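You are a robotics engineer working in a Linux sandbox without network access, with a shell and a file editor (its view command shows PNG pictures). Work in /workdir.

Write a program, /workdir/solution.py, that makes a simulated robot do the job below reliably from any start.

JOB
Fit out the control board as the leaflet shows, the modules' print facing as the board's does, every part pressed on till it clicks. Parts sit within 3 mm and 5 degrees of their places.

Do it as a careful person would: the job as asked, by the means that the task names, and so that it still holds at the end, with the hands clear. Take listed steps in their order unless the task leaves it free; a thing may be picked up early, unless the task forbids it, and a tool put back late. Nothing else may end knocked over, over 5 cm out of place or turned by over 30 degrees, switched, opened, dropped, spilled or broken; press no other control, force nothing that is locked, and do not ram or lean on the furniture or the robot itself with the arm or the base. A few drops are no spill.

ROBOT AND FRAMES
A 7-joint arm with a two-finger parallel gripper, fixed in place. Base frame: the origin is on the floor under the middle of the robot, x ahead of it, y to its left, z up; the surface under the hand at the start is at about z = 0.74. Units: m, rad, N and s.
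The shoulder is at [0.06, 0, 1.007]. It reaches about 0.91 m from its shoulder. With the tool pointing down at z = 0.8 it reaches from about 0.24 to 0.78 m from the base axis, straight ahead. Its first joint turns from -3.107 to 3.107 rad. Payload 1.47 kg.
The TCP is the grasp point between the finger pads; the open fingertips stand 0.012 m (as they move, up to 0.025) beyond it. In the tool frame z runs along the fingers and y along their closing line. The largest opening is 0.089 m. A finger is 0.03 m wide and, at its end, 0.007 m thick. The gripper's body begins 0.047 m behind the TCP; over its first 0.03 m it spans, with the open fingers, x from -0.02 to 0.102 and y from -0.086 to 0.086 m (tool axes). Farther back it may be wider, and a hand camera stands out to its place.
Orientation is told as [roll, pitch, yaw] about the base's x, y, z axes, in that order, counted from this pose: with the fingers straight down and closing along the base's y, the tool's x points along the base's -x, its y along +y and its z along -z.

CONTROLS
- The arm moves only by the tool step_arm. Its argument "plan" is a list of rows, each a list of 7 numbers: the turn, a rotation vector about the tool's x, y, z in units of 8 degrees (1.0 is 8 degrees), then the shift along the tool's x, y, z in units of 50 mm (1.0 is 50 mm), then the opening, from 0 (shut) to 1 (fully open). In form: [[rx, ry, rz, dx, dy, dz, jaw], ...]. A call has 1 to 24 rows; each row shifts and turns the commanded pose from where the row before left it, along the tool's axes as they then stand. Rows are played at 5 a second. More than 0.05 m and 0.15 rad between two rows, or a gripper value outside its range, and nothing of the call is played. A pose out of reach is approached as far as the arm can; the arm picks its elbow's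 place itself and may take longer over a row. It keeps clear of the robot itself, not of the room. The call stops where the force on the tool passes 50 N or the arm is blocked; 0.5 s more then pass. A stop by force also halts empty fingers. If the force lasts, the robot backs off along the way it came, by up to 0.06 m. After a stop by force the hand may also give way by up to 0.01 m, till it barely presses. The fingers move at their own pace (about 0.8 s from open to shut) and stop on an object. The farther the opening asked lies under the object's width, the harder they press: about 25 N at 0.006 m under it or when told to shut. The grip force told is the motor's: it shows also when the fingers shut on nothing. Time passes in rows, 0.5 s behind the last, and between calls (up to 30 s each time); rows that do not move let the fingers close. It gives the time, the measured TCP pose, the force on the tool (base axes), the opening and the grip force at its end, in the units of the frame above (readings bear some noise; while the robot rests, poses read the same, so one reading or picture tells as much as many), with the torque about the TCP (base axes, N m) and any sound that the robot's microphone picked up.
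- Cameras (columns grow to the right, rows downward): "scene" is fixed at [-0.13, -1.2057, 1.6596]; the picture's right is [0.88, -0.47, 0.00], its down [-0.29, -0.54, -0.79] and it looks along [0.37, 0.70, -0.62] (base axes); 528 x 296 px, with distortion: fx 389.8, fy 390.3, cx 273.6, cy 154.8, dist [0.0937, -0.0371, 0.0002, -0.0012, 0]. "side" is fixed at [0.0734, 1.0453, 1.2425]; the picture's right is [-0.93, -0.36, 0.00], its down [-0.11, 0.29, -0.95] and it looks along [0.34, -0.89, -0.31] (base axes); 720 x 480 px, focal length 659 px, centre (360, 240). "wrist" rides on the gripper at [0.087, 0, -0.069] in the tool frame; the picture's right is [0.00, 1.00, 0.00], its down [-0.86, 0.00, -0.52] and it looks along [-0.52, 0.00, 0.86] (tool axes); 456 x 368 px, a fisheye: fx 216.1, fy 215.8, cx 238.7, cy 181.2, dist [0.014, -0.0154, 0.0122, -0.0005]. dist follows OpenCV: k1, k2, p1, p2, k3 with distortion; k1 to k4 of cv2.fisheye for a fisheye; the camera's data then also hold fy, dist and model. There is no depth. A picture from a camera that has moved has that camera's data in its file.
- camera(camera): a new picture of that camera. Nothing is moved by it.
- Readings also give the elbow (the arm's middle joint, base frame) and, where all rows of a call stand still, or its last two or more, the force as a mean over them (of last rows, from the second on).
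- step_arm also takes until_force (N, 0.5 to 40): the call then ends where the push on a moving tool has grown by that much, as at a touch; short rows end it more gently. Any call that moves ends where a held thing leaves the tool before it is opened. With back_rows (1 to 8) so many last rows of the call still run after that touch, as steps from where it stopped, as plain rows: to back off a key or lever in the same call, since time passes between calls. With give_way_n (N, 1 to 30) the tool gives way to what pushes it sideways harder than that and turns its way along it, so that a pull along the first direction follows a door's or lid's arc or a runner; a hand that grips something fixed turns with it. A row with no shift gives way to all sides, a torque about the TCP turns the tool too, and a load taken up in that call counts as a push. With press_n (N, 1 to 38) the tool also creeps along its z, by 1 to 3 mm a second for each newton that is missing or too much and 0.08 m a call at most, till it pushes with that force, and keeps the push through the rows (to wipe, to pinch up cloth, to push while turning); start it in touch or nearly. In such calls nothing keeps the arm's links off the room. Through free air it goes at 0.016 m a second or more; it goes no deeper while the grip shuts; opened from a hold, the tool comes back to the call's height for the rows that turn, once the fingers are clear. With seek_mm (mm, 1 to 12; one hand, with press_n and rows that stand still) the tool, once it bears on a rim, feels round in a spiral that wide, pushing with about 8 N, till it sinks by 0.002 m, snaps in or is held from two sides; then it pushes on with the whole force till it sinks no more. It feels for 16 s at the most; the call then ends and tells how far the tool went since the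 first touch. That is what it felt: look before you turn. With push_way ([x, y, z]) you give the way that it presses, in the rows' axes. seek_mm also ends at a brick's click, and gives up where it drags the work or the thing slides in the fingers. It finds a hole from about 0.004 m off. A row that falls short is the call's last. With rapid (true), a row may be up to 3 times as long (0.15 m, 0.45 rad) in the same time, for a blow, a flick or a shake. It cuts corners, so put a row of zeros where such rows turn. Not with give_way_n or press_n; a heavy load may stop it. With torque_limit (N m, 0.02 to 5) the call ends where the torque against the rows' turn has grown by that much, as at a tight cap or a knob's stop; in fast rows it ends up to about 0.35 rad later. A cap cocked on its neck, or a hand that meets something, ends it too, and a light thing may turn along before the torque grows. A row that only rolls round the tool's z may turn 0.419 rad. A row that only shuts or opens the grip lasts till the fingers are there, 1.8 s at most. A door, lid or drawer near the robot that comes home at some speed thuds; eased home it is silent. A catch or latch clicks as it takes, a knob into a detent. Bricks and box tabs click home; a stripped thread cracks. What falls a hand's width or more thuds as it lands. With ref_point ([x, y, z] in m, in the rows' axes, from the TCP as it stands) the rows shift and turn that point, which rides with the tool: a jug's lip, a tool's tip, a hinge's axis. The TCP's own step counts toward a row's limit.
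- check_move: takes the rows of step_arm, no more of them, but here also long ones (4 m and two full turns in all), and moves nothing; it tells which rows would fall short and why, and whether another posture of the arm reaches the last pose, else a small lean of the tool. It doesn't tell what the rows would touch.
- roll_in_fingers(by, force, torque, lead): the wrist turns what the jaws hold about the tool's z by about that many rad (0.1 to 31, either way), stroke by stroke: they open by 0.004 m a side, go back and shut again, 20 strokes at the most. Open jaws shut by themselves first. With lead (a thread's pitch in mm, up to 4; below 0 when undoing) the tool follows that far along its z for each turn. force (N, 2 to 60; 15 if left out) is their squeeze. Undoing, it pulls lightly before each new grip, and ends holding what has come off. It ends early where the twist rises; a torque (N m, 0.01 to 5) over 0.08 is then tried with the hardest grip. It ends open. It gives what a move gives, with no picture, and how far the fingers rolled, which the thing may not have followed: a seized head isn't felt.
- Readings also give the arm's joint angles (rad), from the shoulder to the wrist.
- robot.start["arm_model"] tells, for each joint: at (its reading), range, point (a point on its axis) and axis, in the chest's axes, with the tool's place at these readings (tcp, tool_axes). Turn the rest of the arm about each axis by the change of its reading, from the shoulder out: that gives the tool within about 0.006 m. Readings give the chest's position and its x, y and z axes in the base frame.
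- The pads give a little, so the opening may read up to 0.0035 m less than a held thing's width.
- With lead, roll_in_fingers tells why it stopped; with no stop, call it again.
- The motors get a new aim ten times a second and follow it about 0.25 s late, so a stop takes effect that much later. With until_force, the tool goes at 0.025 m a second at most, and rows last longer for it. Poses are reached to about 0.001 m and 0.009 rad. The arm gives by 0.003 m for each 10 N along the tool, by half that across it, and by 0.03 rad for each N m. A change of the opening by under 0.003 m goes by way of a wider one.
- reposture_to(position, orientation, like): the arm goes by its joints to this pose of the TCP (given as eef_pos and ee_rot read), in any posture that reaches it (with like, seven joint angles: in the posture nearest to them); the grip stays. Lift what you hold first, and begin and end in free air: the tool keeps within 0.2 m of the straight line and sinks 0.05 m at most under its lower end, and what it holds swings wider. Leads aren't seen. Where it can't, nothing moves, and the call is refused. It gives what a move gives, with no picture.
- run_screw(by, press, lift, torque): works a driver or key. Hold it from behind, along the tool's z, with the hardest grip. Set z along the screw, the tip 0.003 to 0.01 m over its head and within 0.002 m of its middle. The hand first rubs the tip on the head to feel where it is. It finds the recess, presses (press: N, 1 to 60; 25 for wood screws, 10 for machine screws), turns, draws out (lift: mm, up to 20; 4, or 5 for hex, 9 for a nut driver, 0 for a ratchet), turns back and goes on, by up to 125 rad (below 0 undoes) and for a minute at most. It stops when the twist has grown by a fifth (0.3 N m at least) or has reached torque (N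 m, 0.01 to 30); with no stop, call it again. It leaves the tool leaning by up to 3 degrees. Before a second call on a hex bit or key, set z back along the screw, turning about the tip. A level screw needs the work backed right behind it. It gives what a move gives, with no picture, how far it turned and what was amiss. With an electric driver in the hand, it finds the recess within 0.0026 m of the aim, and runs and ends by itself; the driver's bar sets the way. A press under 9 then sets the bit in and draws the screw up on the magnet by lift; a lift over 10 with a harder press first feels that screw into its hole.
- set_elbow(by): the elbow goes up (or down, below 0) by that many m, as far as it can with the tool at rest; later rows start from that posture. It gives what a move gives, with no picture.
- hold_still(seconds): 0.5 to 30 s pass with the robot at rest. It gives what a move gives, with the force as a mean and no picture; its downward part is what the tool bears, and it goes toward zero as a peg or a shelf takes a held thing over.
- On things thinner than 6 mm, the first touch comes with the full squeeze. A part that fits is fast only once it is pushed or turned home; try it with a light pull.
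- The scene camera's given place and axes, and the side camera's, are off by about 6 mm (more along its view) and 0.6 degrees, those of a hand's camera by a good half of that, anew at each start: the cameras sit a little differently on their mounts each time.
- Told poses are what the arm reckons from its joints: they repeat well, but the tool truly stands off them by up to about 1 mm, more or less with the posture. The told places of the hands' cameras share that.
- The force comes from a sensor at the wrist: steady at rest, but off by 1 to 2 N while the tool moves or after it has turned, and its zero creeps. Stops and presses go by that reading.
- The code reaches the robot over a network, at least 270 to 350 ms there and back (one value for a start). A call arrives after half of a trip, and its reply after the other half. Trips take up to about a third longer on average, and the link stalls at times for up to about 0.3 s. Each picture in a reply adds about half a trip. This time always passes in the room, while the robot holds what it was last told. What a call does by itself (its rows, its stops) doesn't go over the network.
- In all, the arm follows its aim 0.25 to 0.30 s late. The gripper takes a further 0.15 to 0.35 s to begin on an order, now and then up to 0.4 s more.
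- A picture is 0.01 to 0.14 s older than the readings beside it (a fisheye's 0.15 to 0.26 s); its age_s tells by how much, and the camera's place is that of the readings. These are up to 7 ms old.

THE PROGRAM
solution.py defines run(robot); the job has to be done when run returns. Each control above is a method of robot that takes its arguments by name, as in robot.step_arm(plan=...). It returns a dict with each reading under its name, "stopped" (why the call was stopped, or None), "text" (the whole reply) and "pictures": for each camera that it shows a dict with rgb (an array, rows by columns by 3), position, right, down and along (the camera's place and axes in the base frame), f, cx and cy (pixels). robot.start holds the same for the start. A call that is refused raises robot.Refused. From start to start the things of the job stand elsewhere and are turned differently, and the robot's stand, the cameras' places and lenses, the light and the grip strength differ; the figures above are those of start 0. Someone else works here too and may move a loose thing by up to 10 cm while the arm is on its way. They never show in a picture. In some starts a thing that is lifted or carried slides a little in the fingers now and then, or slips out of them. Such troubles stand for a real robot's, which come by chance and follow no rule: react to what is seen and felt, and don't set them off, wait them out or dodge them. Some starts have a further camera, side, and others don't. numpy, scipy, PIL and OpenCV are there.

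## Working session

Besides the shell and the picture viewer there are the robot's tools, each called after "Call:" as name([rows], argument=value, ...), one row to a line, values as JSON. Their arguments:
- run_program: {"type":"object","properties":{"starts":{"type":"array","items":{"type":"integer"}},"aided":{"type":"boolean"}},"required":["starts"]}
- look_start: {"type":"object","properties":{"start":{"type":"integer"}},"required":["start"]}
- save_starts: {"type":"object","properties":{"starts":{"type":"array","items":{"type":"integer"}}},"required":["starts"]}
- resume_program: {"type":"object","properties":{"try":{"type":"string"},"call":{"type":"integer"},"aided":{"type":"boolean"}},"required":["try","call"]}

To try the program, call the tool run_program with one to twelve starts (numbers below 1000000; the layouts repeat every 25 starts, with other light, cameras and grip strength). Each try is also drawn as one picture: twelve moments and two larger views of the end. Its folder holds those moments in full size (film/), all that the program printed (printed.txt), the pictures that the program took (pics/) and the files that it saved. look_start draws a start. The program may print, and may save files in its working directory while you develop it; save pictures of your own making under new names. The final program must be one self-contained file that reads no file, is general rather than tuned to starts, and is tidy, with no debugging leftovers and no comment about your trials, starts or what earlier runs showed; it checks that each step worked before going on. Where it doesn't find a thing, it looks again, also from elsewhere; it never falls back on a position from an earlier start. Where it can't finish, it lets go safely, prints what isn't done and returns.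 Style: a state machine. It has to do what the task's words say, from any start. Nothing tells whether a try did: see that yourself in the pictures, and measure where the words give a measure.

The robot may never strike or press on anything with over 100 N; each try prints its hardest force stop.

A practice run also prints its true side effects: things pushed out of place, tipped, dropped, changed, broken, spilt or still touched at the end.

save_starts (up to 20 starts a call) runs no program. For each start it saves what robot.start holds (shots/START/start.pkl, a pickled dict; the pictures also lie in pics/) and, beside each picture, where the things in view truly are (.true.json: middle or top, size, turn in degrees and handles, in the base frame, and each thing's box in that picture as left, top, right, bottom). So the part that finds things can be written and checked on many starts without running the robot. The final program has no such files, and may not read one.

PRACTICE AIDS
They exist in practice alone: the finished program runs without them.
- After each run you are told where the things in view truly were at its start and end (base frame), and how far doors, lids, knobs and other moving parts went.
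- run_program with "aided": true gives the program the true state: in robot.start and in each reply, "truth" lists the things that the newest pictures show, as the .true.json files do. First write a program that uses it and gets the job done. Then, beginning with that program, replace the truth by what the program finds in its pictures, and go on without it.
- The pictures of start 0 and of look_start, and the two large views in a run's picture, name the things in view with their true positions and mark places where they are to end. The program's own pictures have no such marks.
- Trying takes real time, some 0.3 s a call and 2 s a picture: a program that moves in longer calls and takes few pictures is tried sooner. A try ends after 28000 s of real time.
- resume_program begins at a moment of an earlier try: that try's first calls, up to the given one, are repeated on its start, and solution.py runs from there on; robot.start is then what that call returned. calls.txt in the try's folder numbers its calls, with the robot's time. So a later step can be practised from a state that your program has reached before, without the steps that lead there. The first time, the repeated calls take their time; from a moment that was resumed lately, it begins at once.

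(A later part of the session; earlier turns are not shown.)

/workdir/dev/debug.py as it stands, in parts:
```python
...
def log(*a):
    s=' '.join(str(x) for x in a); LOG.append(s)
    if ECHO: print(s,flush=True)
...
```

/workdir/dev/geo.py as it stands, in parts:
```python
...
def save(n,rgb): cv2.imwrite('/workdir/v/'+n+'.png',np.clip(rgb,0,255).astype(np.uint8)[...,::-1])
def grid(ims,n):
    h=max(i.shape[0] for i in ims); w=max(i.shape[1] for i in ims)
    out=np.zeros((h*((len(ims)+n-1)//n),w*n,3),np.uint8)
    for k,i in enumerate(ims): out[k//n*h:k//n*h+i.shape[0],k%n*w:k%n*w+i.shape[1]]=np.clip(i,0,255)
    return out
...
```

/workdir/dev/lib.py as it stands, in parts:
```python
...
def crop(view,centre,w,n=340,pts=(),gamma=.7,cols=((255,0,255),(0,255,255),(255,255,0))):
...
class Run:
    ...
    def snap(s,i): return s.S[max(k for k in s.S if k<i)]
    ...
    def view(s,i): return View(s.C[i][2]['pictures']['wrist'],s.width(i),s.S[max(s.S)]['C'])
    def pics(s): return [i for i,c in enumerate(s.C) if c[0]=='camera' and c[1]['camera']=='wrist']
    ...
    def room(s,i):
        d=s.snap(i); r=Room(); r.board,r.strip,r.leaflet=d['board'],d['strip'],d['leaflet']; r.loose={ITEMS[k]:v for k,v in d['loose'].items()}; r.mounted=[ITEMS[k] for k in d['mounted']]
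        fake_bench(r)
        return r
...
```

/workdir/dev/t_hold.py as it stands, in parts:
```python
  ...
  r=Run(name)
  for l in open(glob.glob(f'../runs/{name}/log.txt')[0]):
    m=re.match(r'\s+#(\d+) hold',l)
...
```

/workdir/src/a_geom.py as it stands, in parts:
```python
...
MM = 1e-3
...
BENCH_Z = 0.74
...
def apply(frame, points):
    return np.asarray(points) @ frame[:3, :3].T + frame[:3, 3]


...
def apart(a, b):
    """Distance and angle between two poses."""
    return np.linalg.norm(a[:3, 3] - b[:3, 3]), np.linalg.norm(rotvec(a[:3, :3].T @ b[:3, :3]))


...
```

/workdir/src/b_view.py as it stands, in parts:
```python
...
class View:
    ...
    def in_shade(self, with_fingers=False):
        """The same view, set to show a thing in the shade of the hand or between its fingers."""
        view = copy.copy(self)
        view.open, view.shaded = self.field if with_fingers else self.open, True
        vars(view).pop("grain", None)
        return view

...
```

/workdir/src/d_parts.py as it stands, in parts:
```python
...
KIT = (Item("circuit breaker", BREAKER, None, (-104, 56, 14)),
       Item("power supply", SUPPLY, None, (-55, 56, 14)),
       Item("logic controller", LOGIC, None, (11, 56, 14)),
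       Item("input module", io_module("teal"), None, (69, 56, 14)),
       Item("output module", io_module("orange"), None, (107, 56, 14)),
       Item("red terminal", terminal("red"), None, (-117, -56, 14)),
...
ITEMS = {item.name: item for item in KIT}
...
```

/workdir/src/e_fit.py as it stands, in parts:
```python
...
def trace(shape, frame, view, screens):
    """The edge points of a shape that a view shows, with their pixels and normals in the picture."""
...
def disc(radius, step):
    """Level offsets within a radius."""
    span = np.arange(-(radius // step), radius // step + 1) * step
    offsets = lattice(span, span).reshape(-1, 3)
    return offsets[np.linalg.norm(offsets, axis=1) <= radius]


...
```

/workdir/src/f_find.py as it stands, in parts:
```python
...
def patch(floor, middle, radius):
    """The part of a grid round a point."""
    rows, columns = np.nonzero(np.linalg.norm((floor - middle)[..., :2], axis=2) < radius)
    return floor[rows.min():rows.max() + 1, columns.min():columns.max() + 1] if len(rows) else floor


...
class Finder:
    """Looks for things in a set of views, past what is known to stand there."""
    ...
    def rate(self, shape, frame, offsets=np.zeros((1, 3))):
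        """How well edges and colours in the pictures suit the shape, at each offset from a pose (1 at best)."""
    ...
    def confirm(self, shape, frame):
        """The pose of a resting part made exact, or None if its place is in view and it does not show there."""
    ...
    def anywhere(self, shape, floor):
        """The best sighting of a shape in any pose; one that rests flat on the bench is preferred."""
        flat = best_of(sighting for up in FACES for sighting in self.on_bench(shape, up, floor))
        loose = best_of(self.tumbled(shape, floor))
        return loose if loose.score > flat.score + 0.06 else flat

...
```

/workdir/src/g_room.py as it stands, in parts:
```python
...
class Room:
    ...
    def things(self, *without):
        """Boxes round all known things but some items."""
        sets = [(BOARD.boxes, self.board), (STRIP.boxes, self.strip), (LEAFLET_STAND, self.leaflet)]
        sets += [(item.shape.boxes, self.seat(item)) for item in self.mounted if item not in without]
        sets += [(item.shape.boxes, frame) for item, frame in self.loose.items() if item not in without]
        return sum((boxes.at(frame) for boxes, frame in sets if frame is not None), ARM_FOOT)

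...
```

Call:
run_program(starts=[21,23,24,4], aided=true)

```text
start 21: the program ran to its end; ended at 2607 s after 1239 calls; force stops 0; side effects: none; picture: runs/015_start21/film.png
truly, at the start (base frame, m): circuit breaker middle [0.443, 0.508, 0.775], turned 137.0 degrees; power supply middle [0.485, -0.182, 0.776], turned 179.0 degrees; logic controller middle [0.337, -0.312, 0.771], turned -178.0 degrees; input module middle [0.709, -0.197, 0.769], turned 96.0 degrees; output module middle [0.376, -0.453, 0.769], turned -53.0 degrees; terminal block middle [0.39, 0.23, 0.762], turned 99.0 degrees; terminal block middle [0.597, -0.34, 0.762], turned 67.0 degrees; terminal block middle [0.28, 0.221, 0.762], turned 43.0 degrees; fuse base middle [0.692, 0.424, 0.756], turned 51.0 degrees; relay base middle [0.437, 0.287, 0.754], turned -174.0 degrees; relay base middle [0.332, 0.443, 0.754], turned -132.0 degrees; button board middle [0.347, -0.194, 0.76], turned -168.0 degrees; terminal plug middle [0.516, 0.341, 0.747], turned 1.0 degrees; terminal plug middle [0.659, 0.336, 0.752], turned -48.0 degrees; memory module middle [0.659, 0.289, 0.755], turned -129.0 degrees; relay middle [0.469, 0.363, 0.76], turned -3.0 degrees
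truly, at the end (base frame, m): circuit breaker middle [0.506, 0.154, 0.789], turned -90.0 degrees; power supply middle [0.367, 0.026, 0.781], turned -180.0 degrees; logic controller middle [0.506, 0.039, 0.785], turned -90.0 degrees; input module middle [0.479, -0.199, 0.765], turned -35.0 degrees; output module middle [0.506, -0.058, 0.783], turned -90.0 degrees; terminal block middle [0.394, 0.167, 0.776], turned -90.0 degrees; terminal block middle [0.394, 0.141, 0.776], turned -90.0 degrees; terminal block middle [0.42, -0.3, 0.749], turned -179.0 degrees; fuse base middle [0.692, 0.424, 0.756], turned 51.0 degrees; relay base middle [0.437, 0.287, 0.754], turned -174.0 degrees; relay base middle [0.332, 0.443, 0.754], turned -132.0 degrees; button board middle [0.347, -0.194, 0.76], turned -168.0 degrees; terminal plug middle [0.516, 0.341, 0.747], turned 1.0 degrees; terminal plug middle [0.659, 0.336, 0.752], turned -48.0 degrees; memory module middle [0.659, 0.289, 0.755], turned -129.0 degrees; relay middle [0.469, 0.363, 0.76], turned -3.0 degrees
mounted 5 clock 2606.5 real 3494 {'SURVEY': 14, 'APPROACH': 36, 'SEARCH': 33, 'SET_DOWN': 16, 'RETRY': 40}

start 23: the program ran to its end; ended at 2324 s after 1114 calls; force stops 0; side effects: none; picture: runs/015_start23/film.png
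truly, at the start (base frame, m): circuit breaker middle [0.683, -0.047, 0.775], turned 7.0 degrees; power supply middle [0.401, -0.62, 0.776], turned 71.0 degrees; logic controller middle [0.394, -0.523, 0.771], turned 28.0 degrees; input module middle [0.394, -0.744, 0.769], turned 82.0 degrees; output module middle [0.299, -0.298, 0.769], turned 125.0 degrees; terminal block middle [0.348, -0.03, 0.762], turned 17.0 degrees; terminal block middle [0.533, -0.559, 0.762], turned 50.0 degrees; terminal block middle [0.287, -0.219, 0.762], turned 131.0 degrees; fuse base middle [0.291, 0.145, 0.756], turned -85.0 degrees; relay base middle [0.766, 0.088, 0.754], turned -12.0 degrees; relay base middle [0.472, 0.217, 0.754], turned -169.0 degrees; button board middle [0.301, -0.498, 0.76], turned 102.0 degrees; terminal plug middle [0.743, 0.185, 0.752], turned -10.0 degrees; terminal plug middle [0.459, -0.024, 0.752], turned -9.0 degrees; memory module middle [0.43, 0.098, 0.755], turned -123.0 degrees; relay middle [0.503, 0.125, 0.752], turned -178.0 degrees
truly, at the end (base frame, m): circuit breaker middle [0.506, -0.197, 0.789], turned -90.0 degrees; power supply middle [0.506, -0.246, 0.79], turned -90.0 degrees; logic controller middle [0.506, -0.312, 0.785], turned -90.0 degrees; input module middle [0.506, -0.37, 0.783], turned -90.0 degrees; output module middle [0.506, -0.408, 0.783], turned -90.0 degrees; terminal block middle [0.394, -0.183, 0.776], turned -90.0 degrees; terminal block middle [0.394, -0.209, 0.776], turned -90.0 degrees; terminal block middle [0.394, -0.235, 0.776], turned -90.0 degrees; fuse base middle [0.394, -0.262, 0.77], turned -90.0 degrees; relay base middle [0.394, -0.297, 0.768], turned -90.0 degrees; relay base middle [0.394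, -0.337, 0.768], turned -90.0 degrees; button board middle [0.448, -0.314, 0.777], turned -91.0 degrees; terminal plug middle [0.507, -0.412, 0.817], turned -90.0 degrees; terminal plug middle [0.507, -0.374, 0.817], turned 90.0 degrees; memory module middle [0.507, -0.335, 0.824], turned -90.0 degrees; relay middle [0.395, -0.297, 0.795], turned 90.0 degrees
Not done: the button board is not mounted; it was not found.
mounted 17 clock 2323.4 real 3129 {'SURVEY': 15, 'SEARCH': 27, 'APPROACH': 44, 'SET_DOWN': 18}

start 24: the program ran to its end; ended at 2367 s after 1103 calls; force stops 0; side effects: board breaker on the floor; picture: runs/015_start24/film.png
truly, at the start (base frame, m): circuit breaker middle [0.343, 0.438, 0.775], turned -168.0 degrees; power supply middle [0.464, -0.166, 0.776], turned 46.0 degrees; logic controller middle [0.281, -0.051, 0.771], turned -17.0 degrees; input module middle [0.368, -0.395, 0.769], turned -56.0 degrees; output module middle [0.677, -0.2, 0.769], turned -141.0 degrees; terminal block middle [0.458, 0.455, 0.762], turned 29.0 degrees; terminal block middle [0.398, -0.288, 0.762], turned 99.0 degrees; terminal block middle [0.65, 0.331, 0.762], turned 107.0 degrees; fuse base middle [0.459, 0.262, 0.756], turned -171.0 degrees; relay base middle [0.377, 0.278, 0.754], turned -52.0 degrees; relay base middle [0.767, 0.402, 0.754], turned 158.0 degrees; button board middle [0.337, -0.208, 0.76], turned -47.0 degrees; terminal plug middle [0.383, 0.376, 0.752], turned -24.0 degrees; terminal plug middle [0.271, 0.208, 0.752], turned 119.0 degrees; memory module middle [0.443, 0.327, 0.755], turned -146.0 degrees; relay middle [0.597, 0.213, 0.76], turned 37.0 degrees
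truly, at the end (base frame, m): circuit breaker middle [-0.022, 0.295, 0.035], turned 104.0 degrees; power supply middle [0.506, 0.105, 0.79], turned -90.0 degrees; logic controller middle [0.506, 0.039, 0.785], turned -90.0 degrees; input module middle [0.506, -0.02, 0.783], turned -90.0 degrees; output module middle [0.506, -0.058, 0.783], turned -90.0 degrees; terminal block middle [0.394, 0.167, 0.776], turned -90.0 degrees; terminal block middle [0.394, 0.141, 0.776], turned -90.0 degrees; terminal block middle [0.394, 0.115, 0.776], turned -91.0 degrees; fuse base middle [0.394, 0.088, 0.77], turned -91.0 degrees; relay base middle [0.394, 0.055, 0.768], turned -90.0 degrees; relay base middle [0.394, 0.014, 0.768], turned -90.0 degrees; button board middle [0.394, -0.042, 0.774], turned -90.0 degrees; terminal plug middle [0.507, -0.024, 0.817], turned 90.0 degrees; terminal plug middle [0.507, -0.062, 0.817], turned -90.0 degrees; memory module middle [0.507, 0.016, 0.824], turned -90.0 degrees; relay middle [0.395, 0.054, 0.795], turned 90.0 degrees
Not done: the circuit breaker is not mounted; it was not found.
mounted 17 clock 2366.5 real 3242 {'SURVEY': 11, 'APPROACH': 45, 'SEARCH': 33, 'SET_DOWN': 17, 'RETRY': 4}

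start 4: the program ran to its end; ended at 2663 s after 1257 calls; force stops 0; side effects: none; picture: runs/015_start4/film.png
truly, at the start (base frame, m): circuit breaker middle [0.336, 0.783, 0.775], turned -41.0 degrees; power supply middle [0.803, -0.084, 0.776], turned -145.0 degrees; logic controller middle [0.666, -0.002, 0.771], turned 165.0 degrees; input module middle [0.777, 0.156, 0.769], turned -149.0 degrees; output module middle [0.396, 0.155, 0.769], turned 111.0 degrees; terminal block middle [0.437, 0.633, 0.762], turned -86.0 degrees; terminal block middle [0.513, 0.06, 0.762], turned 111.0 degrees; terminal block middle [0.603, 0.392, 0.762], turned 156.0 degrees; fuse base middle [0.282, 0.489, 0.756], turned -78.0 degrees; relay base middle [0.241, 0.302, 0.754], turned -59.0 degrees; relay base middle [0.303, 0.276, 0.754], turned -35.0 degrees; button board middle [0.752, 0.051, 0.76], turned -123.0 degrees; terminal plug middle [0.094, 0.421, 0.752], turned -119.0 degrees; terminal plug middle [0.222, 0.649, 0.752], turned -48.0 degrees; memory module middle [0.419, 0.413, 0.755], turned -45.0 degrees; relay middle [0.354, 0.366, 0.755], turned -105.0 degrees
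truly, at the end (base frame, m): circuit breaker middle [0.496, 0.361, 0.789], turned -45.0 degrees; power supply middle [0.535, 0.329, 0.792], turned -45.0 degrees; logic controller middle [0.513, 0.274, 0.787], turned -42.0 degrees; input module middle [0.619, 0.238, 0.783], turned -45.0 degrees; output module middle [0.646, 0.211, 0.783], turned -45.0 degrees; terminal block middle [0.408, 0.291, 0.776], turned -45.0 degrees; terminal block middle [0.426, 0.272, 0.776], turned -45.0 degrees; terminal block middle [0.674, 0.387, 0.749], turned 138.0 degrees; fuse base middle [0.339, 0.462, 0.756], turned -121.0 degrees; relay base middle [0.241, 0.302, 0.754], turned -59.0 degrees; relay base middle [0.303, 0.276, 0.754], turned -35.0 degrees; button board middle [0.752, 0.051, 0.76], turned -123.0 degrees; terminal plug middle [0.094, 0.421, 0.752], turned -119.0 degrees; terminal plug middle [0.222, 0.649, 0.752], turned -48.0 degrees; memory module middle [0.419, 0.413, 0.755], turned -45.0 degrees; relay middle [0.354, 0.366, 0.755], turned -105.0 degrees
mounted 6 clock 2662.9 real 3573 {'SURVEY': 18, 'SEARCH': 50, 'APPROACH': 40, 'SET_DOWN': 15, 'RETRY': 28}
```

```bash
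cd /workdir; cat > dev/D <<'E'
#!/usr/bin/env python
import sys,re,glob
for f in sorted(glob.glob(f'/workdir/runs/{sys.argv[1]}/log.txt')):
    print('==',f.split('/')[-2]); out=''; cur=None
    for l in open(f):
        l=re.sub(' +',' ',l)
        if m:=re.match(r'#(\d+) \S+ APPROACH (.*) (MOUNT|REGRIP t\d)',l):
            if m[2]!=cur: out+=f'\n{m[2]}:'; cur=m[2]
            out+=f' {m[1]}'+('M' if m[3]=='MOUNT' else m[3][-2:])
        elif 'TESTDROP' in l: out+=' DROP'
        elif 'left the tool' in l: out+=' SLIP'
        elif m:=re.match(r' anywhere (.*?) (\d\.\d\d)',l): out+=' '+('' if m[1]==cur else m[1][:5])+m[2][1:]
        elif m:=re.match(r'#(\d+) \S+ (SURVEY|RETRY|NUDGE|INSPECT)',l): out+=' '+m[2][0]
        elif 'part False' in l: out+=' pf'
        elif 'until_force\': 6.0} off F' in l: out+=' touch'
        elif 'CHOOSE' in l and 'grasp' in l: out+=' miss'
        elif 'heard snap' in l: out+=' OK'
        elif 'travel False' in l: out+=' tf'
        elif 'Traceback' in l: out+=' CRASH'
        elif (m:=re.match(r' LOSE (.*?) \[',l)) and m[1]!=cur: out+=' -'+m[1][:5]
    print('\n'.join(x[:420] for x in out.split('\n') if not re.fullmatch(r'.*:( \d+t\d)* \d+M OK( I)?| S',x)))
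E
chmod +x dev/D; dev/D '015_*'
```

```text
== 015_start21
circuit breaker: 22M DROP .73 41t1 57M OK
power supply: 73M DROP .00 S .00 S .00 S .00 S .00 S .00 S .00 S .16 .00 S .00 S .00 S .00 S .00 S .15 .00 S .00
logic controller: 389M DROP .43 .69 414t1 429M OK
input module: 449M DROP .59 469t1 pf .57 480t1 494t1 509M R R R R 560M R R R R 611M R R R R 662M R R R R 713M R R R R 764M R R R R 815M R R R R 866M R R R R 917M R R R R 968M R R R R 1019M pf .78 1030t2
red terminal: 1063M DROP .72 1086M OK
yellow terminal: 1124M DROP .50 .66 1149t1 1163t1 pf .76 1175t1 pf .77 1184t1 pf .83 1195t1 pf .78 1206t1 pf .78 1217t1 pf .85 1228t1 pf .75
== 015_start23
 S relay.56 relay.66
power supply: 46M DROP .75 65t1 80t1 96M OK
input module: 132t0 147M DROP .68 165t2 180t1 194M OK
blue terminal: 250t0 266M DROP .73 286t1 300t1 316M OK
fuse base: 357M DROP .71 376t1 390t1 408M OK
black relay base: 425t0 441M DROP .66 459t1 474t1 492M OK
cream relay base: 512M DROP .88 535M OK
button board: 552M DROP .00 S .00 S .00 S .28 .00 S .00 S .00 S .00 S .00 S .00 S .00 S .00 S .00 S .00 S .00 S .00
relay K1: 935t1 954M DROP .66 972t1 986t1 1000M OK
relay K2: 1017M DROP relay.55 relay.64 1044t1 1059t1 1073M OK
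== 015_start24
circuit breaker: 23M DROP -outpu .35 input.17 S .33 .06 S .19 .19 S .00 S .30 .29 S .03 .00 S .03 .41 S .17 .49 .43 .39
red terminal: 328M DROP .64 346t1 366M R OK
yellow terminal: 415M DROP .32 S .59 .44 463t0 pf .00 S .58 .00 S .55 .57 530t1 549M OK
black relay base: 586M DROP -fuse .67 fuse.63 606M R R R 644M OK
cream relay base: 660t0 684M DROP .80 703t1 722M OK
button board: 739M DROP .64 757t2 776t1 pf .65 786t1 800M OK
input plug: 816M DROP .74 836t1 851M OK
output plug: 869t1 886M DROP input.69 905t2 919t2 934t1 948M OK
relay K1: 981M pf .55 990t1 1004t1 1018M OK
== 015_start4
 S relay.60 relay.62
logic controller: 89M DROP .00 S .00 S .27 .00 S .35 .00 S .00 S .40 .00 S .00 S .25 .00 S .40 .08 S .00 S .33
input module: 357t0 371M DROP .00 S .00 S .26 .32 S .33 .64 467t1 481t1 496M OK
red terminal: 531t0 548M DROP .44 .73 573t1 592M OK
yellow terminal: 633M DROP .00 S .56 .70 680t1 miss .72 694t1 miss .68 708t1 miss .66 722t1 miss .70 736t1 miss .69 750t1 miss .68 764t1 miss .75 778t1 miss .68 794t1 miss .68 810t1 miss .70 826t1 miss .71 842t1 miss .66 858t1 miss .72 874t1 miss
fuse base: 887M DROP .40 S .21 .04 S .61 .00 S .60 .59 989t1 1008M R R R R 1049M R R R R 1083M R R R R 1118M R R R R 1153M R R R R 1188M R R R R 1222M R R R R
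```

```bash
cd /workdir/dev; export OMP_NUM_THREADS=1; cat > t_track.py <<'E'
exec(open('lib.py').read())
r=Run(sys.argv[1]); last=None; n=0
for i,(nm,k,o) in enumerate(r.C):
    if isinstance(o,dict) and o.get('truth'):
        t=[(x['centre'],x['yaw'],x['tilt']) for x in o['truth'] if x['name']==sys.argv[2]]
        if t and (last is None or np.abs(np.subtract(t[0][0],last)).max()>.0015) and i>=int(sys.argv[3]) and n<int(sys.argv[4]): print(i,nm,t[0],o.get('eef_pos'),o.get('heard')); last=t[0][0]; n+=1
E
python t_track.py 015_start4 'power supply' 84 8; python t_track.py 015_start24 'circuit breaker' 30 6;  python t_track.py 015_start21 'input module' 478 12; W=150 ./L 015_start21 '#509 ' 14; W=150 ./L 015_start4 '#680 ' 6
```

```text
84 camera ([0.53, 0.326, 0.81], -45.0, 0) None None
85 step_arm ([0.531, 0.326, 0.799], -45.0, 0) [0.5307, 0.3256, 0.8203] None
86 step_arm ([0.531, 0.326, 0.79], -45.0, 0) [0.5312, 0.3256, 0.8108] snap
520 step_arm ([0.536, 0.329, 0.793], -45.0, 9) [0.4891, 0.2432, 0.8711] None
30 step_arm ([0.421, 0.438, 0.895], -168.0, 0) [0.4226, 0.4378, 0.895] None
31 reposture_to ([0.506, 0.153, 0.89], -90.0, 0) [0.5066, 0.1533, 0.89] None
32 reposture_to ([0.39, 0.066, 0.895], -111.0, 12) [0.3912, 0.0661, 0.895] None
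33 step_arm ([0.229, 0.159, 0.56], 0.0, 73) [0.391, 0.0662, 0.8953] thud
34 step_arm ([-0.022, 0.295, 0.035], 104.0, 0) [0.3909, 0.0662, 0.8952] thud
478 camera ([0.498, -0.05, 0.774], -23.0, 90) None None
487 step_arm ([0.498, -0.05, 0.871], -1.0, 90) [0.4983, -0.0523, 0.8825] None
488 reposture_to ([0.485, -0.203, 0.87], -142.0, 90) [0.4824, -0.2011, 0.8816] None
490 step_arm ([0.485, -0.202, 0.763], -92.0, 90) [0.4828, -0.2003, 0.7749] None
492 step_arm ([0.485, -0.202, 0.755], -94.0, 90) [0.4831, -0.2, 0.767] None
501 step_arm ([0.484, -0.202, 0.875], -23.0, 90) [0.4871, -0.2036, 0.8916] None
502 reposture_to ([0.473, -0.186, 0.867], 77.0, 115) [0.4733, -0.1988, 0.8786] None
503 reposture_to ([0.48, -0.199, 0.888], 89.0, 180) [0.48, -0.2156, 0.8922] None
505 step_arm ([0.478, -0.198, 0.782], 89.0, 180) [0.4778, -0.2147, 0.786] None
507 step_arm ([0.478, -0.198, 0.769], 90.0, 180) [0.4781, -0.2143, 0.7726] None
516 step_arm ([0.48, -0.2, 0.888], 89.0, 180) [0.4794, -0.1999, 0.903] None
517 reposture_to ([0.507, -0.021, 0.883], 90.0, 180) [0.5068, -0.0207, 0.8981] None
#509 1100s APPROACH input module MOUNT w50 o66 lean0 at [480. -200. 783.2]
 #511 part True 0.57 [-1.4 -1.3 0. 0. 0. 0.1] TRUE d[-0.6 -0.7 0.5] yaw-180 tilt180
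 #513 part True 0.48 [0.3 0.7 0. 0. 0. -0.3] TRUE d[-0.9 -1.4 0.5] yaw-179 tilt180
 grasp w 0.0499 27.7 CARRY
 #518 hold 0.66 [-0.7 0.6 -4.9 -0.1 0.7 -0.1] TRUE d[-1. -1. 5.3] yaw-180 tilt180
 seat 0.79 [-0.1 -0.2 -0. -0.1] part [2.3 1.1 96.2 0.1 0.6 -0.2]
 #520 hold 0.65 [-0.1 0.1 0.1 -0. 0.1 0. ] TRUE d[-0.4 -1. 5.1] yaw180 tilt179
 seat 0.66 [0.2 0.2 0. -0.1] part [-2.5 -0.5 20.4 -0.3 0.3 0.4]
 #522 {press_n: 16} off [-1.3 1.4 1.1 -0.1 0.2 0.1] F [-5.2, 0.0, 15.7] w 0.0499 heard None 
 #523 {press_n: 23} off [-1. 1.9 0.8 0.1 0. -0. ] F [-7.5, -1.0, 21.6] w 0.0499 heard None 
#523 1132s RETRY 
 #527 hold 0.68 [0.1 0.1 -0. 0. -0.2 -0. ] TRUE d[-0.1 -0.8 5.7] yaw-180 tilt180
 seat 0.80 [-0.4 -0.2 -0. -0.1] part [1.1 0.8 100.8 0. -0.3 -0.2]
 #529 hold 0.66 [0.1 0. 0. -0. -0.1 0. ] TRUE d[-0.3 -0.8 5.5] yaw180 tilt180
 seat 0.68 [-0. 0.4 0. -0.1] part [-0.2 -0.6 20. 0.3 -0.1 0.3]
#680 1479s APPROACH yellow terminal REGRIP t1 w43 o59 lean22 at [642.1 407. 770.3]
 #682 part True 0.61 [0. 0. 0. -0.2 0. 0. ] TRUE d[0. -1. 1.7] yaw154 tilt90
 #684 part True 0.28 [0. -0.2 0.1 -0.3 0. 0. ] TRUE d[0. -0.9 1.6] yaw154 tilt90
 LOSE yellow terminal [662. 397.3 749. ]
 grasp w 0.0588 0.1 CHOOSE
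#688 1500s SEARCH 
 anywhere yellow terminal 0.72 (array([664.2, 395.4, 749. ]), up, array([-1., 0., 0.]))
```

```bash
cd /workdir/dev; W=150 ./L 015_start4 'APPROACH output' 8;  python t_track.py 015_start4 'logic controller' 100 8; cat > t_search.py <<'E'
exec(open('lib.py').read())
import re
NAMES={'terminal':'terminal block','relay base':'relay base','plug':'terminal plug','relay K':'relay'}
def tname(it): return next((v for k,v in NAMES.items() if k in it.name),it.name)
def searches(name):
    """(first call, last call) of each SEARCH with pictures"""
    L=[re.match(r'#(\d+) \S+ (\w+)',l) for l in open(f'../runs/{name}/log.txt')]; L=[(int(m[1]),m[2]) for m in L if m]
    return [(a,b) for (a,s),(b,_) in zip(L,L[1:]) if s=='SEARCH' and b>a]
def case(r,a,b):
    P=[i for i in r.pics() if a<i<=b]; room=r.room(a+1); miss=[it for it in KIT if it not in room.loose and it not in room.mounted]
    return [r.view(i) for i in P],room,miss,sum((r.C[i][2].get('truth') or [] for i in P),[])
if __name__=='__main__':
  rows=[]
  for arg in sys.argv[1:]:
    n,i,nm=arg.split(':'); r=Run(n); a,b=next(s for s in searches(n) if s[0]>=int(i)); V,room,miss,tr=case(r,a,b); it=next(x for x in KIT if x.name.startswith(nm))
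    spot=np.r_[np.mean([v.eye for v in V],0)[:2],BENCH_Z]; t=min([x for x in tr if x['name']==tname(it)],key=lambda x:np.linalg.norm(x['centre']-spot)); c=np.array(t['centre'])
    f=Finder(V,r.pal,room.things(it)); t0=time.time(); s=f.anywhere(it.shape,patch(room.floor,spot,.16)); print(arg,a,t['centre'],t['yaw'],t['tilt'],'%.2f'%s.score,s.frame is not None and (apply(s.frame,it.shape.middle),s.frame[2,:3]),'%.0fs'%(time.time()-t0))
    rows+=[crop(v,c,.15,300,[] if s.frame is None else [trace(it.shape,s.frame,v,f.screens)[0]],gamma=.8) for v in V[:3]]
  save('a',grid(rows,6))
E
python t_search.py 015_start21:80:power 015_start23:560:button 015_start4:95:logic 015_start21:455:input 015_start24:420:yellow 015_start4:890:fuse\ b 015_start4:375:input 015_start21:1165:yellow
```

```text
#512 1121s APPROACH output module MOUNT w50 o66 lean0 at [396. 153.6 783.2]
 #515 part True 0.80 [0.5 -0.4 0. 0. 0. -0.2] TRUE d[0.9 -0.2 0.5] yaw-0 tilt0
 #517 part True 0.80 [0.1 0.5 0. 0. 0. -0.1] TRUE d[0.7 -0.7 0.5] yaw-0 tilt0
 grasp w 0.05 27.6 CARRY
 #524 hold 0.73 [-0.7 0.5 0.4 -0.1 -0.2 -0. ] TRUE d[-1.6 -0.4 0.7] yaw0 tilt0
 seat 0.68 [-0.3 0.1 -0. -0.1] part [0.4 0.6 101.9 -0.1 -0.3 0.1]
 #526 hold 0.64 [-0.2 0.1 0.2 -0. -0.1 0. ] TRUE d[-1. 0.4 -0.3] yaw-0 tilt0
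 seat 0.68 [0.2 0.3 0. -0.1] part [-0.7 -0.2 20. -0.1 -0.4 0.1]
 #528 {press_n: 16} off [0. 0.6 0.6 0.1 0. 0.2] F [-7.5, -2.8, 15.1] w 0.05 heard snap 
100 step_arm ([0.511, 0.272, 0.787], -39.0, 0) [0.5359, 0.2329, 0.9075] None
520 step_arm ([0.513, 0.272, 0.787], -44.0, 1) [0.4891, 0.2432, 0.8711] None
996 step_arm ([0.514, 0.277, 0.789], -28.0, 11) [0.5224, 0.2208, 0.888] None
1020 step_arm ([0.515, 0.277, 0.787], -39.0, 9) [0.4637, 0.2353, 0.7991] None
1030 step_arm ([0.513, 0.274, 0.787], -42.0, 0) [0.4594, 0.229, 0.7887] None
015_start21:80:power 85 [0.368, 0.026, 0.781] -180.0 98 0.00 False 0s
015_start23:560:button 567 [0.448, -0.314, 0.777] -91.0 0 0.00 False 2s
015_start4:95:logic 101 [0.511, 0.272, 0.787] -39.0 0 0.00 False 5s
015_start21:455:input 463 [0.498, -0.05, 0.774] -23.0 90 0.64 (array([ 0.5 , -0.05,  0.77]), array([-1.  ,  0.01,  0.  ])) 2s
015_start24:420:yellow 429 [0.394, 0.141, 0.776] -90.0 1 0.32 (array([0.43, 0.01, 0.78]), array([ 0.1 ,  0.84, -0.54])) 3s
015_start4:890:fuse b 899 [0.503, 0.188, 0.784] -82.0 90 0.40 (array([0.72, 0.38, 0.77]), array([-0.65,  0.  , -0.76])) 3s
015_start4:375:input 383 [0.686, 0.273, 0.764] 45.0 95 0.00 (array([0.69, 0.28, 0.76]), array([1., 0., 0.])) 2s
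015_start21:1165:yellow 1169 [0.42, -0.3, 0.749] -179.0 90 0.76 (array([ 0.42, -0.3 ,  0.75]), array([1., 0., 0.])) 3s
```

View /workdir/v/a.png

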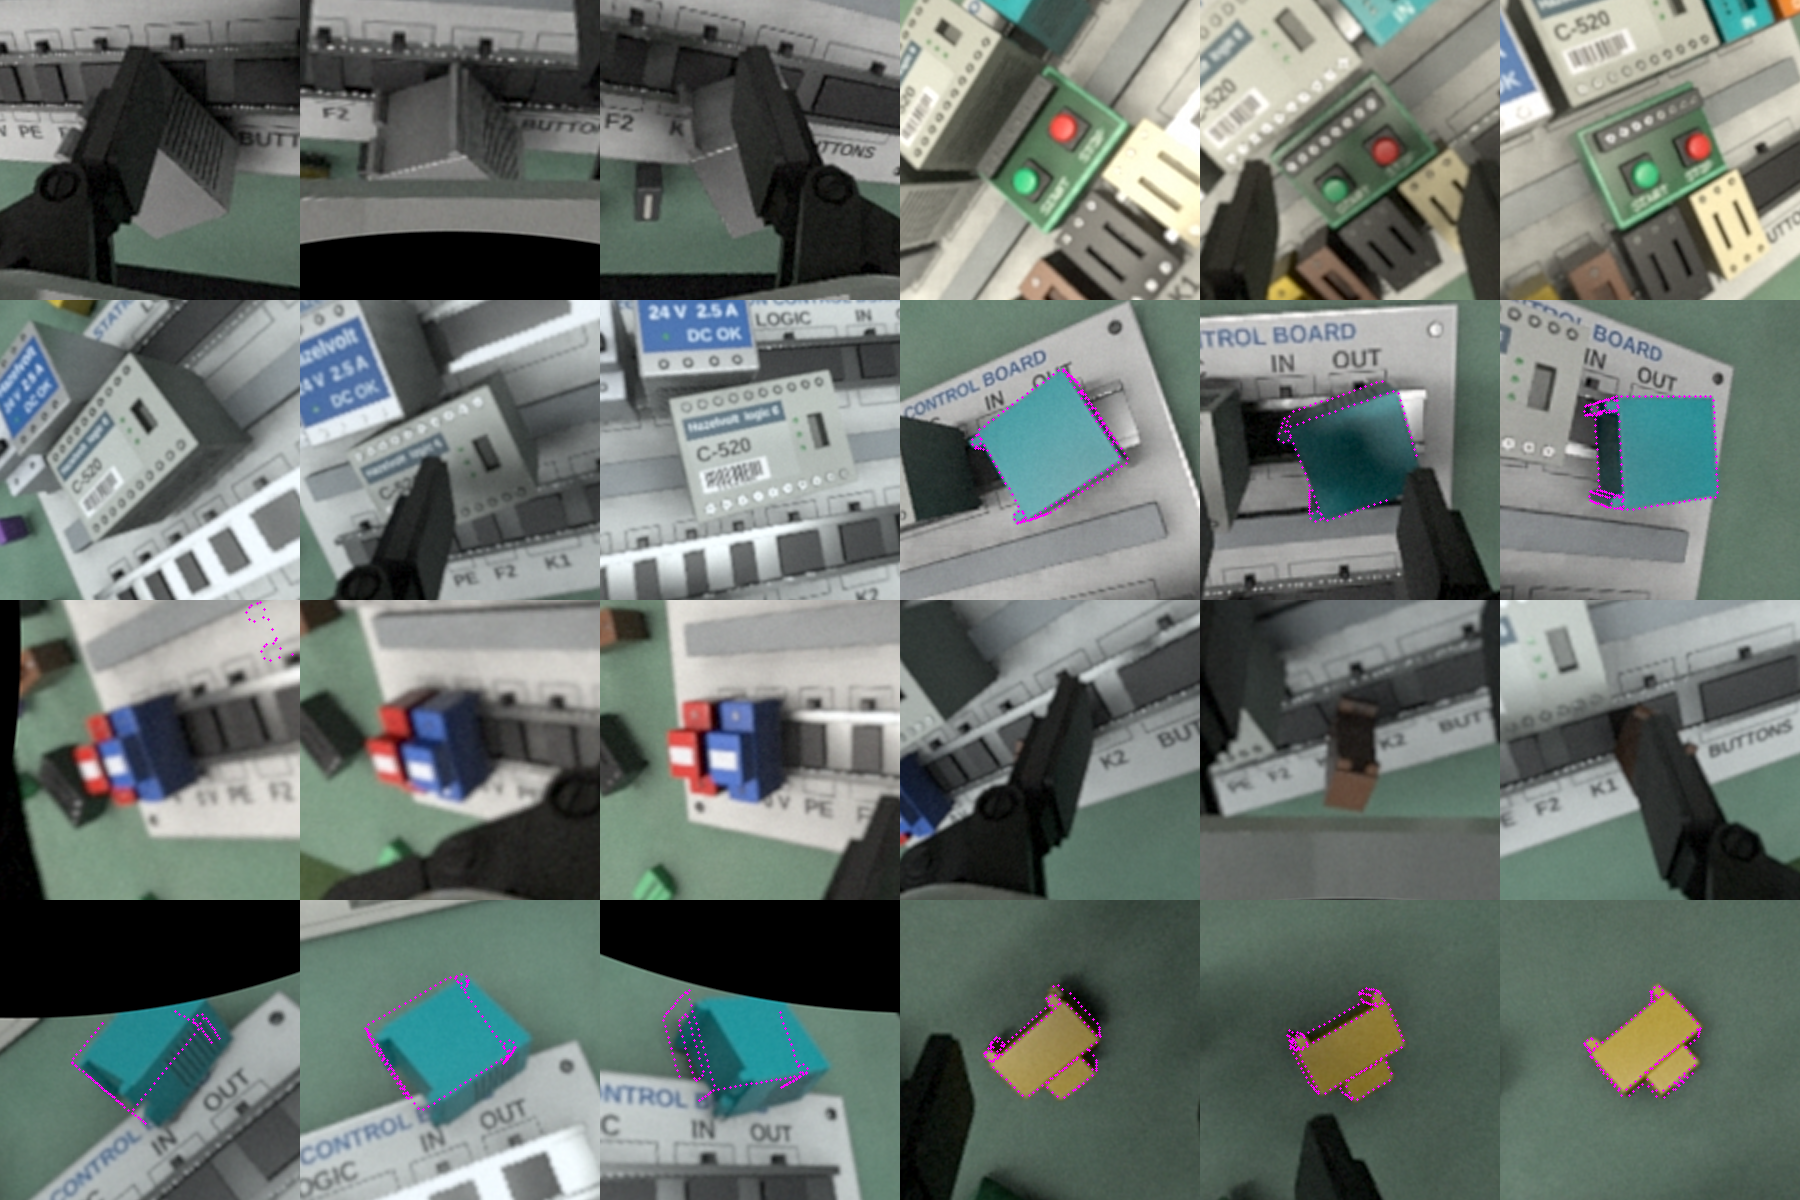

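```bash
cd /workdir/dev; export OMP_NUM_THREADS=1; grep -h "part False" ../runs/015_*/log.txt | sed 's/  */ /g' | cut -c1-80; cat > t.py <<'E'
exec(open('lib.py').read())
ims=[]
for n,i in (('015_start21',1167),('015_start21',473),('015_start24',779),('015_start24',983),('015_start4',684),('014_start6',285)):
    r=Run(n); i=min(r.pics(),key=lambda k:abs(k-i-.1)); d=r.snap(i); it=ITEMS[d['move'][0]]; F=d['loose'][it.name]; v=r.view(i).in_shade(); f=Finder([v],r.pal,r.room(i).things(it))
    o=disc(.016,.002); s=f.rate(it.shape,F,o); print(i,it.name,f.rate(it.shape,F),s.max(),o[s.argmax()]/MM,f.confirm(it.shape,F) is not None)
    ims.append(crop(v,apply(F,it.shape.middle),.1,228,[trace(it.shape,F,v,f.screens)[0]],gamma=1))
r=Run('015_start23'); P=r.pics(); V={i:r.view(i) for i in P if 560<i<720}
pairs=[(i,j) for i in V for j in V if i<j and apart(V[i].told,V[j].told)[0]<.004 and apart(V[i].told,V[j].told)[1]<.03]
print([(i,j,np.round(np.array(apart(V[i].told,V[j].told))*1e3,1).tolist()) for i,j in pairs[:8]])
save('a',np.vstack([grid(ims,6),grid([np.clip(128+3*(V[i].rgb-V[j].rgb),0,255).astype(np.uint8) for i,j in pairs[:12:4]],3)]))
E
python t.py
```

```text
 #473 part False 0.25 [0. 0. 0. 0. 0. 0.] TRUE d[-0.9 -0.7 4.4] yaw145 tilt90
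 #1023 part False 0.43 [0. 0. 0. 0. 0. 0.] TRUE d[ 2.2 -0.5 0.5] yaw-180 tilt180
 #1168 part False 0.34 [0. 0. 0. 0. 0. 0.] TRUE d[ 0. -0.4 -0.5] yaw-179 tilt90
 #1177 part False 0.38 [0. 0. 0. 0. 0. 0.] TRUE d[ 0. 0.2 -0.1] yaw-179 tilt90
 #1188 part False 0.24 [0. 0. 0. 0. 0. 0.] TRUE d[ 0. -0.3 -0.2] yaw-179 tilt90
 #1199 part False 0.34 [0. 0. 0. 0. 0. 0.] TRUE d[ 0. -0.4 -0.6] yaw-179 tilt90
 #1210 part False 0.29 [0. 0. 0. 0. 0. 0.] TRUE d[ 0. -0.4 -0.2] yaw-179 tilt90
 #1221 part False 0.32 [0. 0. 0. 0. 0. 0.] TRUE d[ 0. 0.3 -0.5] yaw-179 tilt90
 #1232 part False 0.36 [0. 0. 0. 0. 0. 0.] TRUE d[ 0. -0.4 -0.5] yaw-179 tilt90
 #466 part False 0.10 [0. 0. 0. 0. 0. 0.] TRUE d[ 7.9 -6. 3.5] yaw166 tilt90
 #779 part False 0.15 [0. 0. 0. 0. 0. 0.] TRUE d[ 0. -4. 1.3] yaw-24 tilt90
 #983 part False 0.01 [0. 0. 0. 0. 0. 0.] 
1168 yellow terminal [0.33] 0.3202906269484341 [0. 0. 0.] False
473 input module [0.33] 0.31744511258671204 [0. 0. 0.] False
779 button board [0.17] 0.6049826428433268 [4. 4. 0.] False
983 relay K1 [0.01] 0.23391245818860923 [16.  0.  0.] False
684 yellow terminal [0.58] 0.5615995527040478 [0. 0. 0.] True
285 input plug [0.39] 0.3787480322882014 [0. 0. 0.] False
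[(575, 597, [1.6, 4.6]), (575, 619, [1.2, 2.7]), (575, 647, [2.3, 4.8]), (575, 669, [1.5, 3.3]), (575, 691, [1.5, 4.9]), (575, 713, [0.6, 1.9]), (577, 599, [1.9, 4.3]), (577, 621, [1.9, 6.5])]
```

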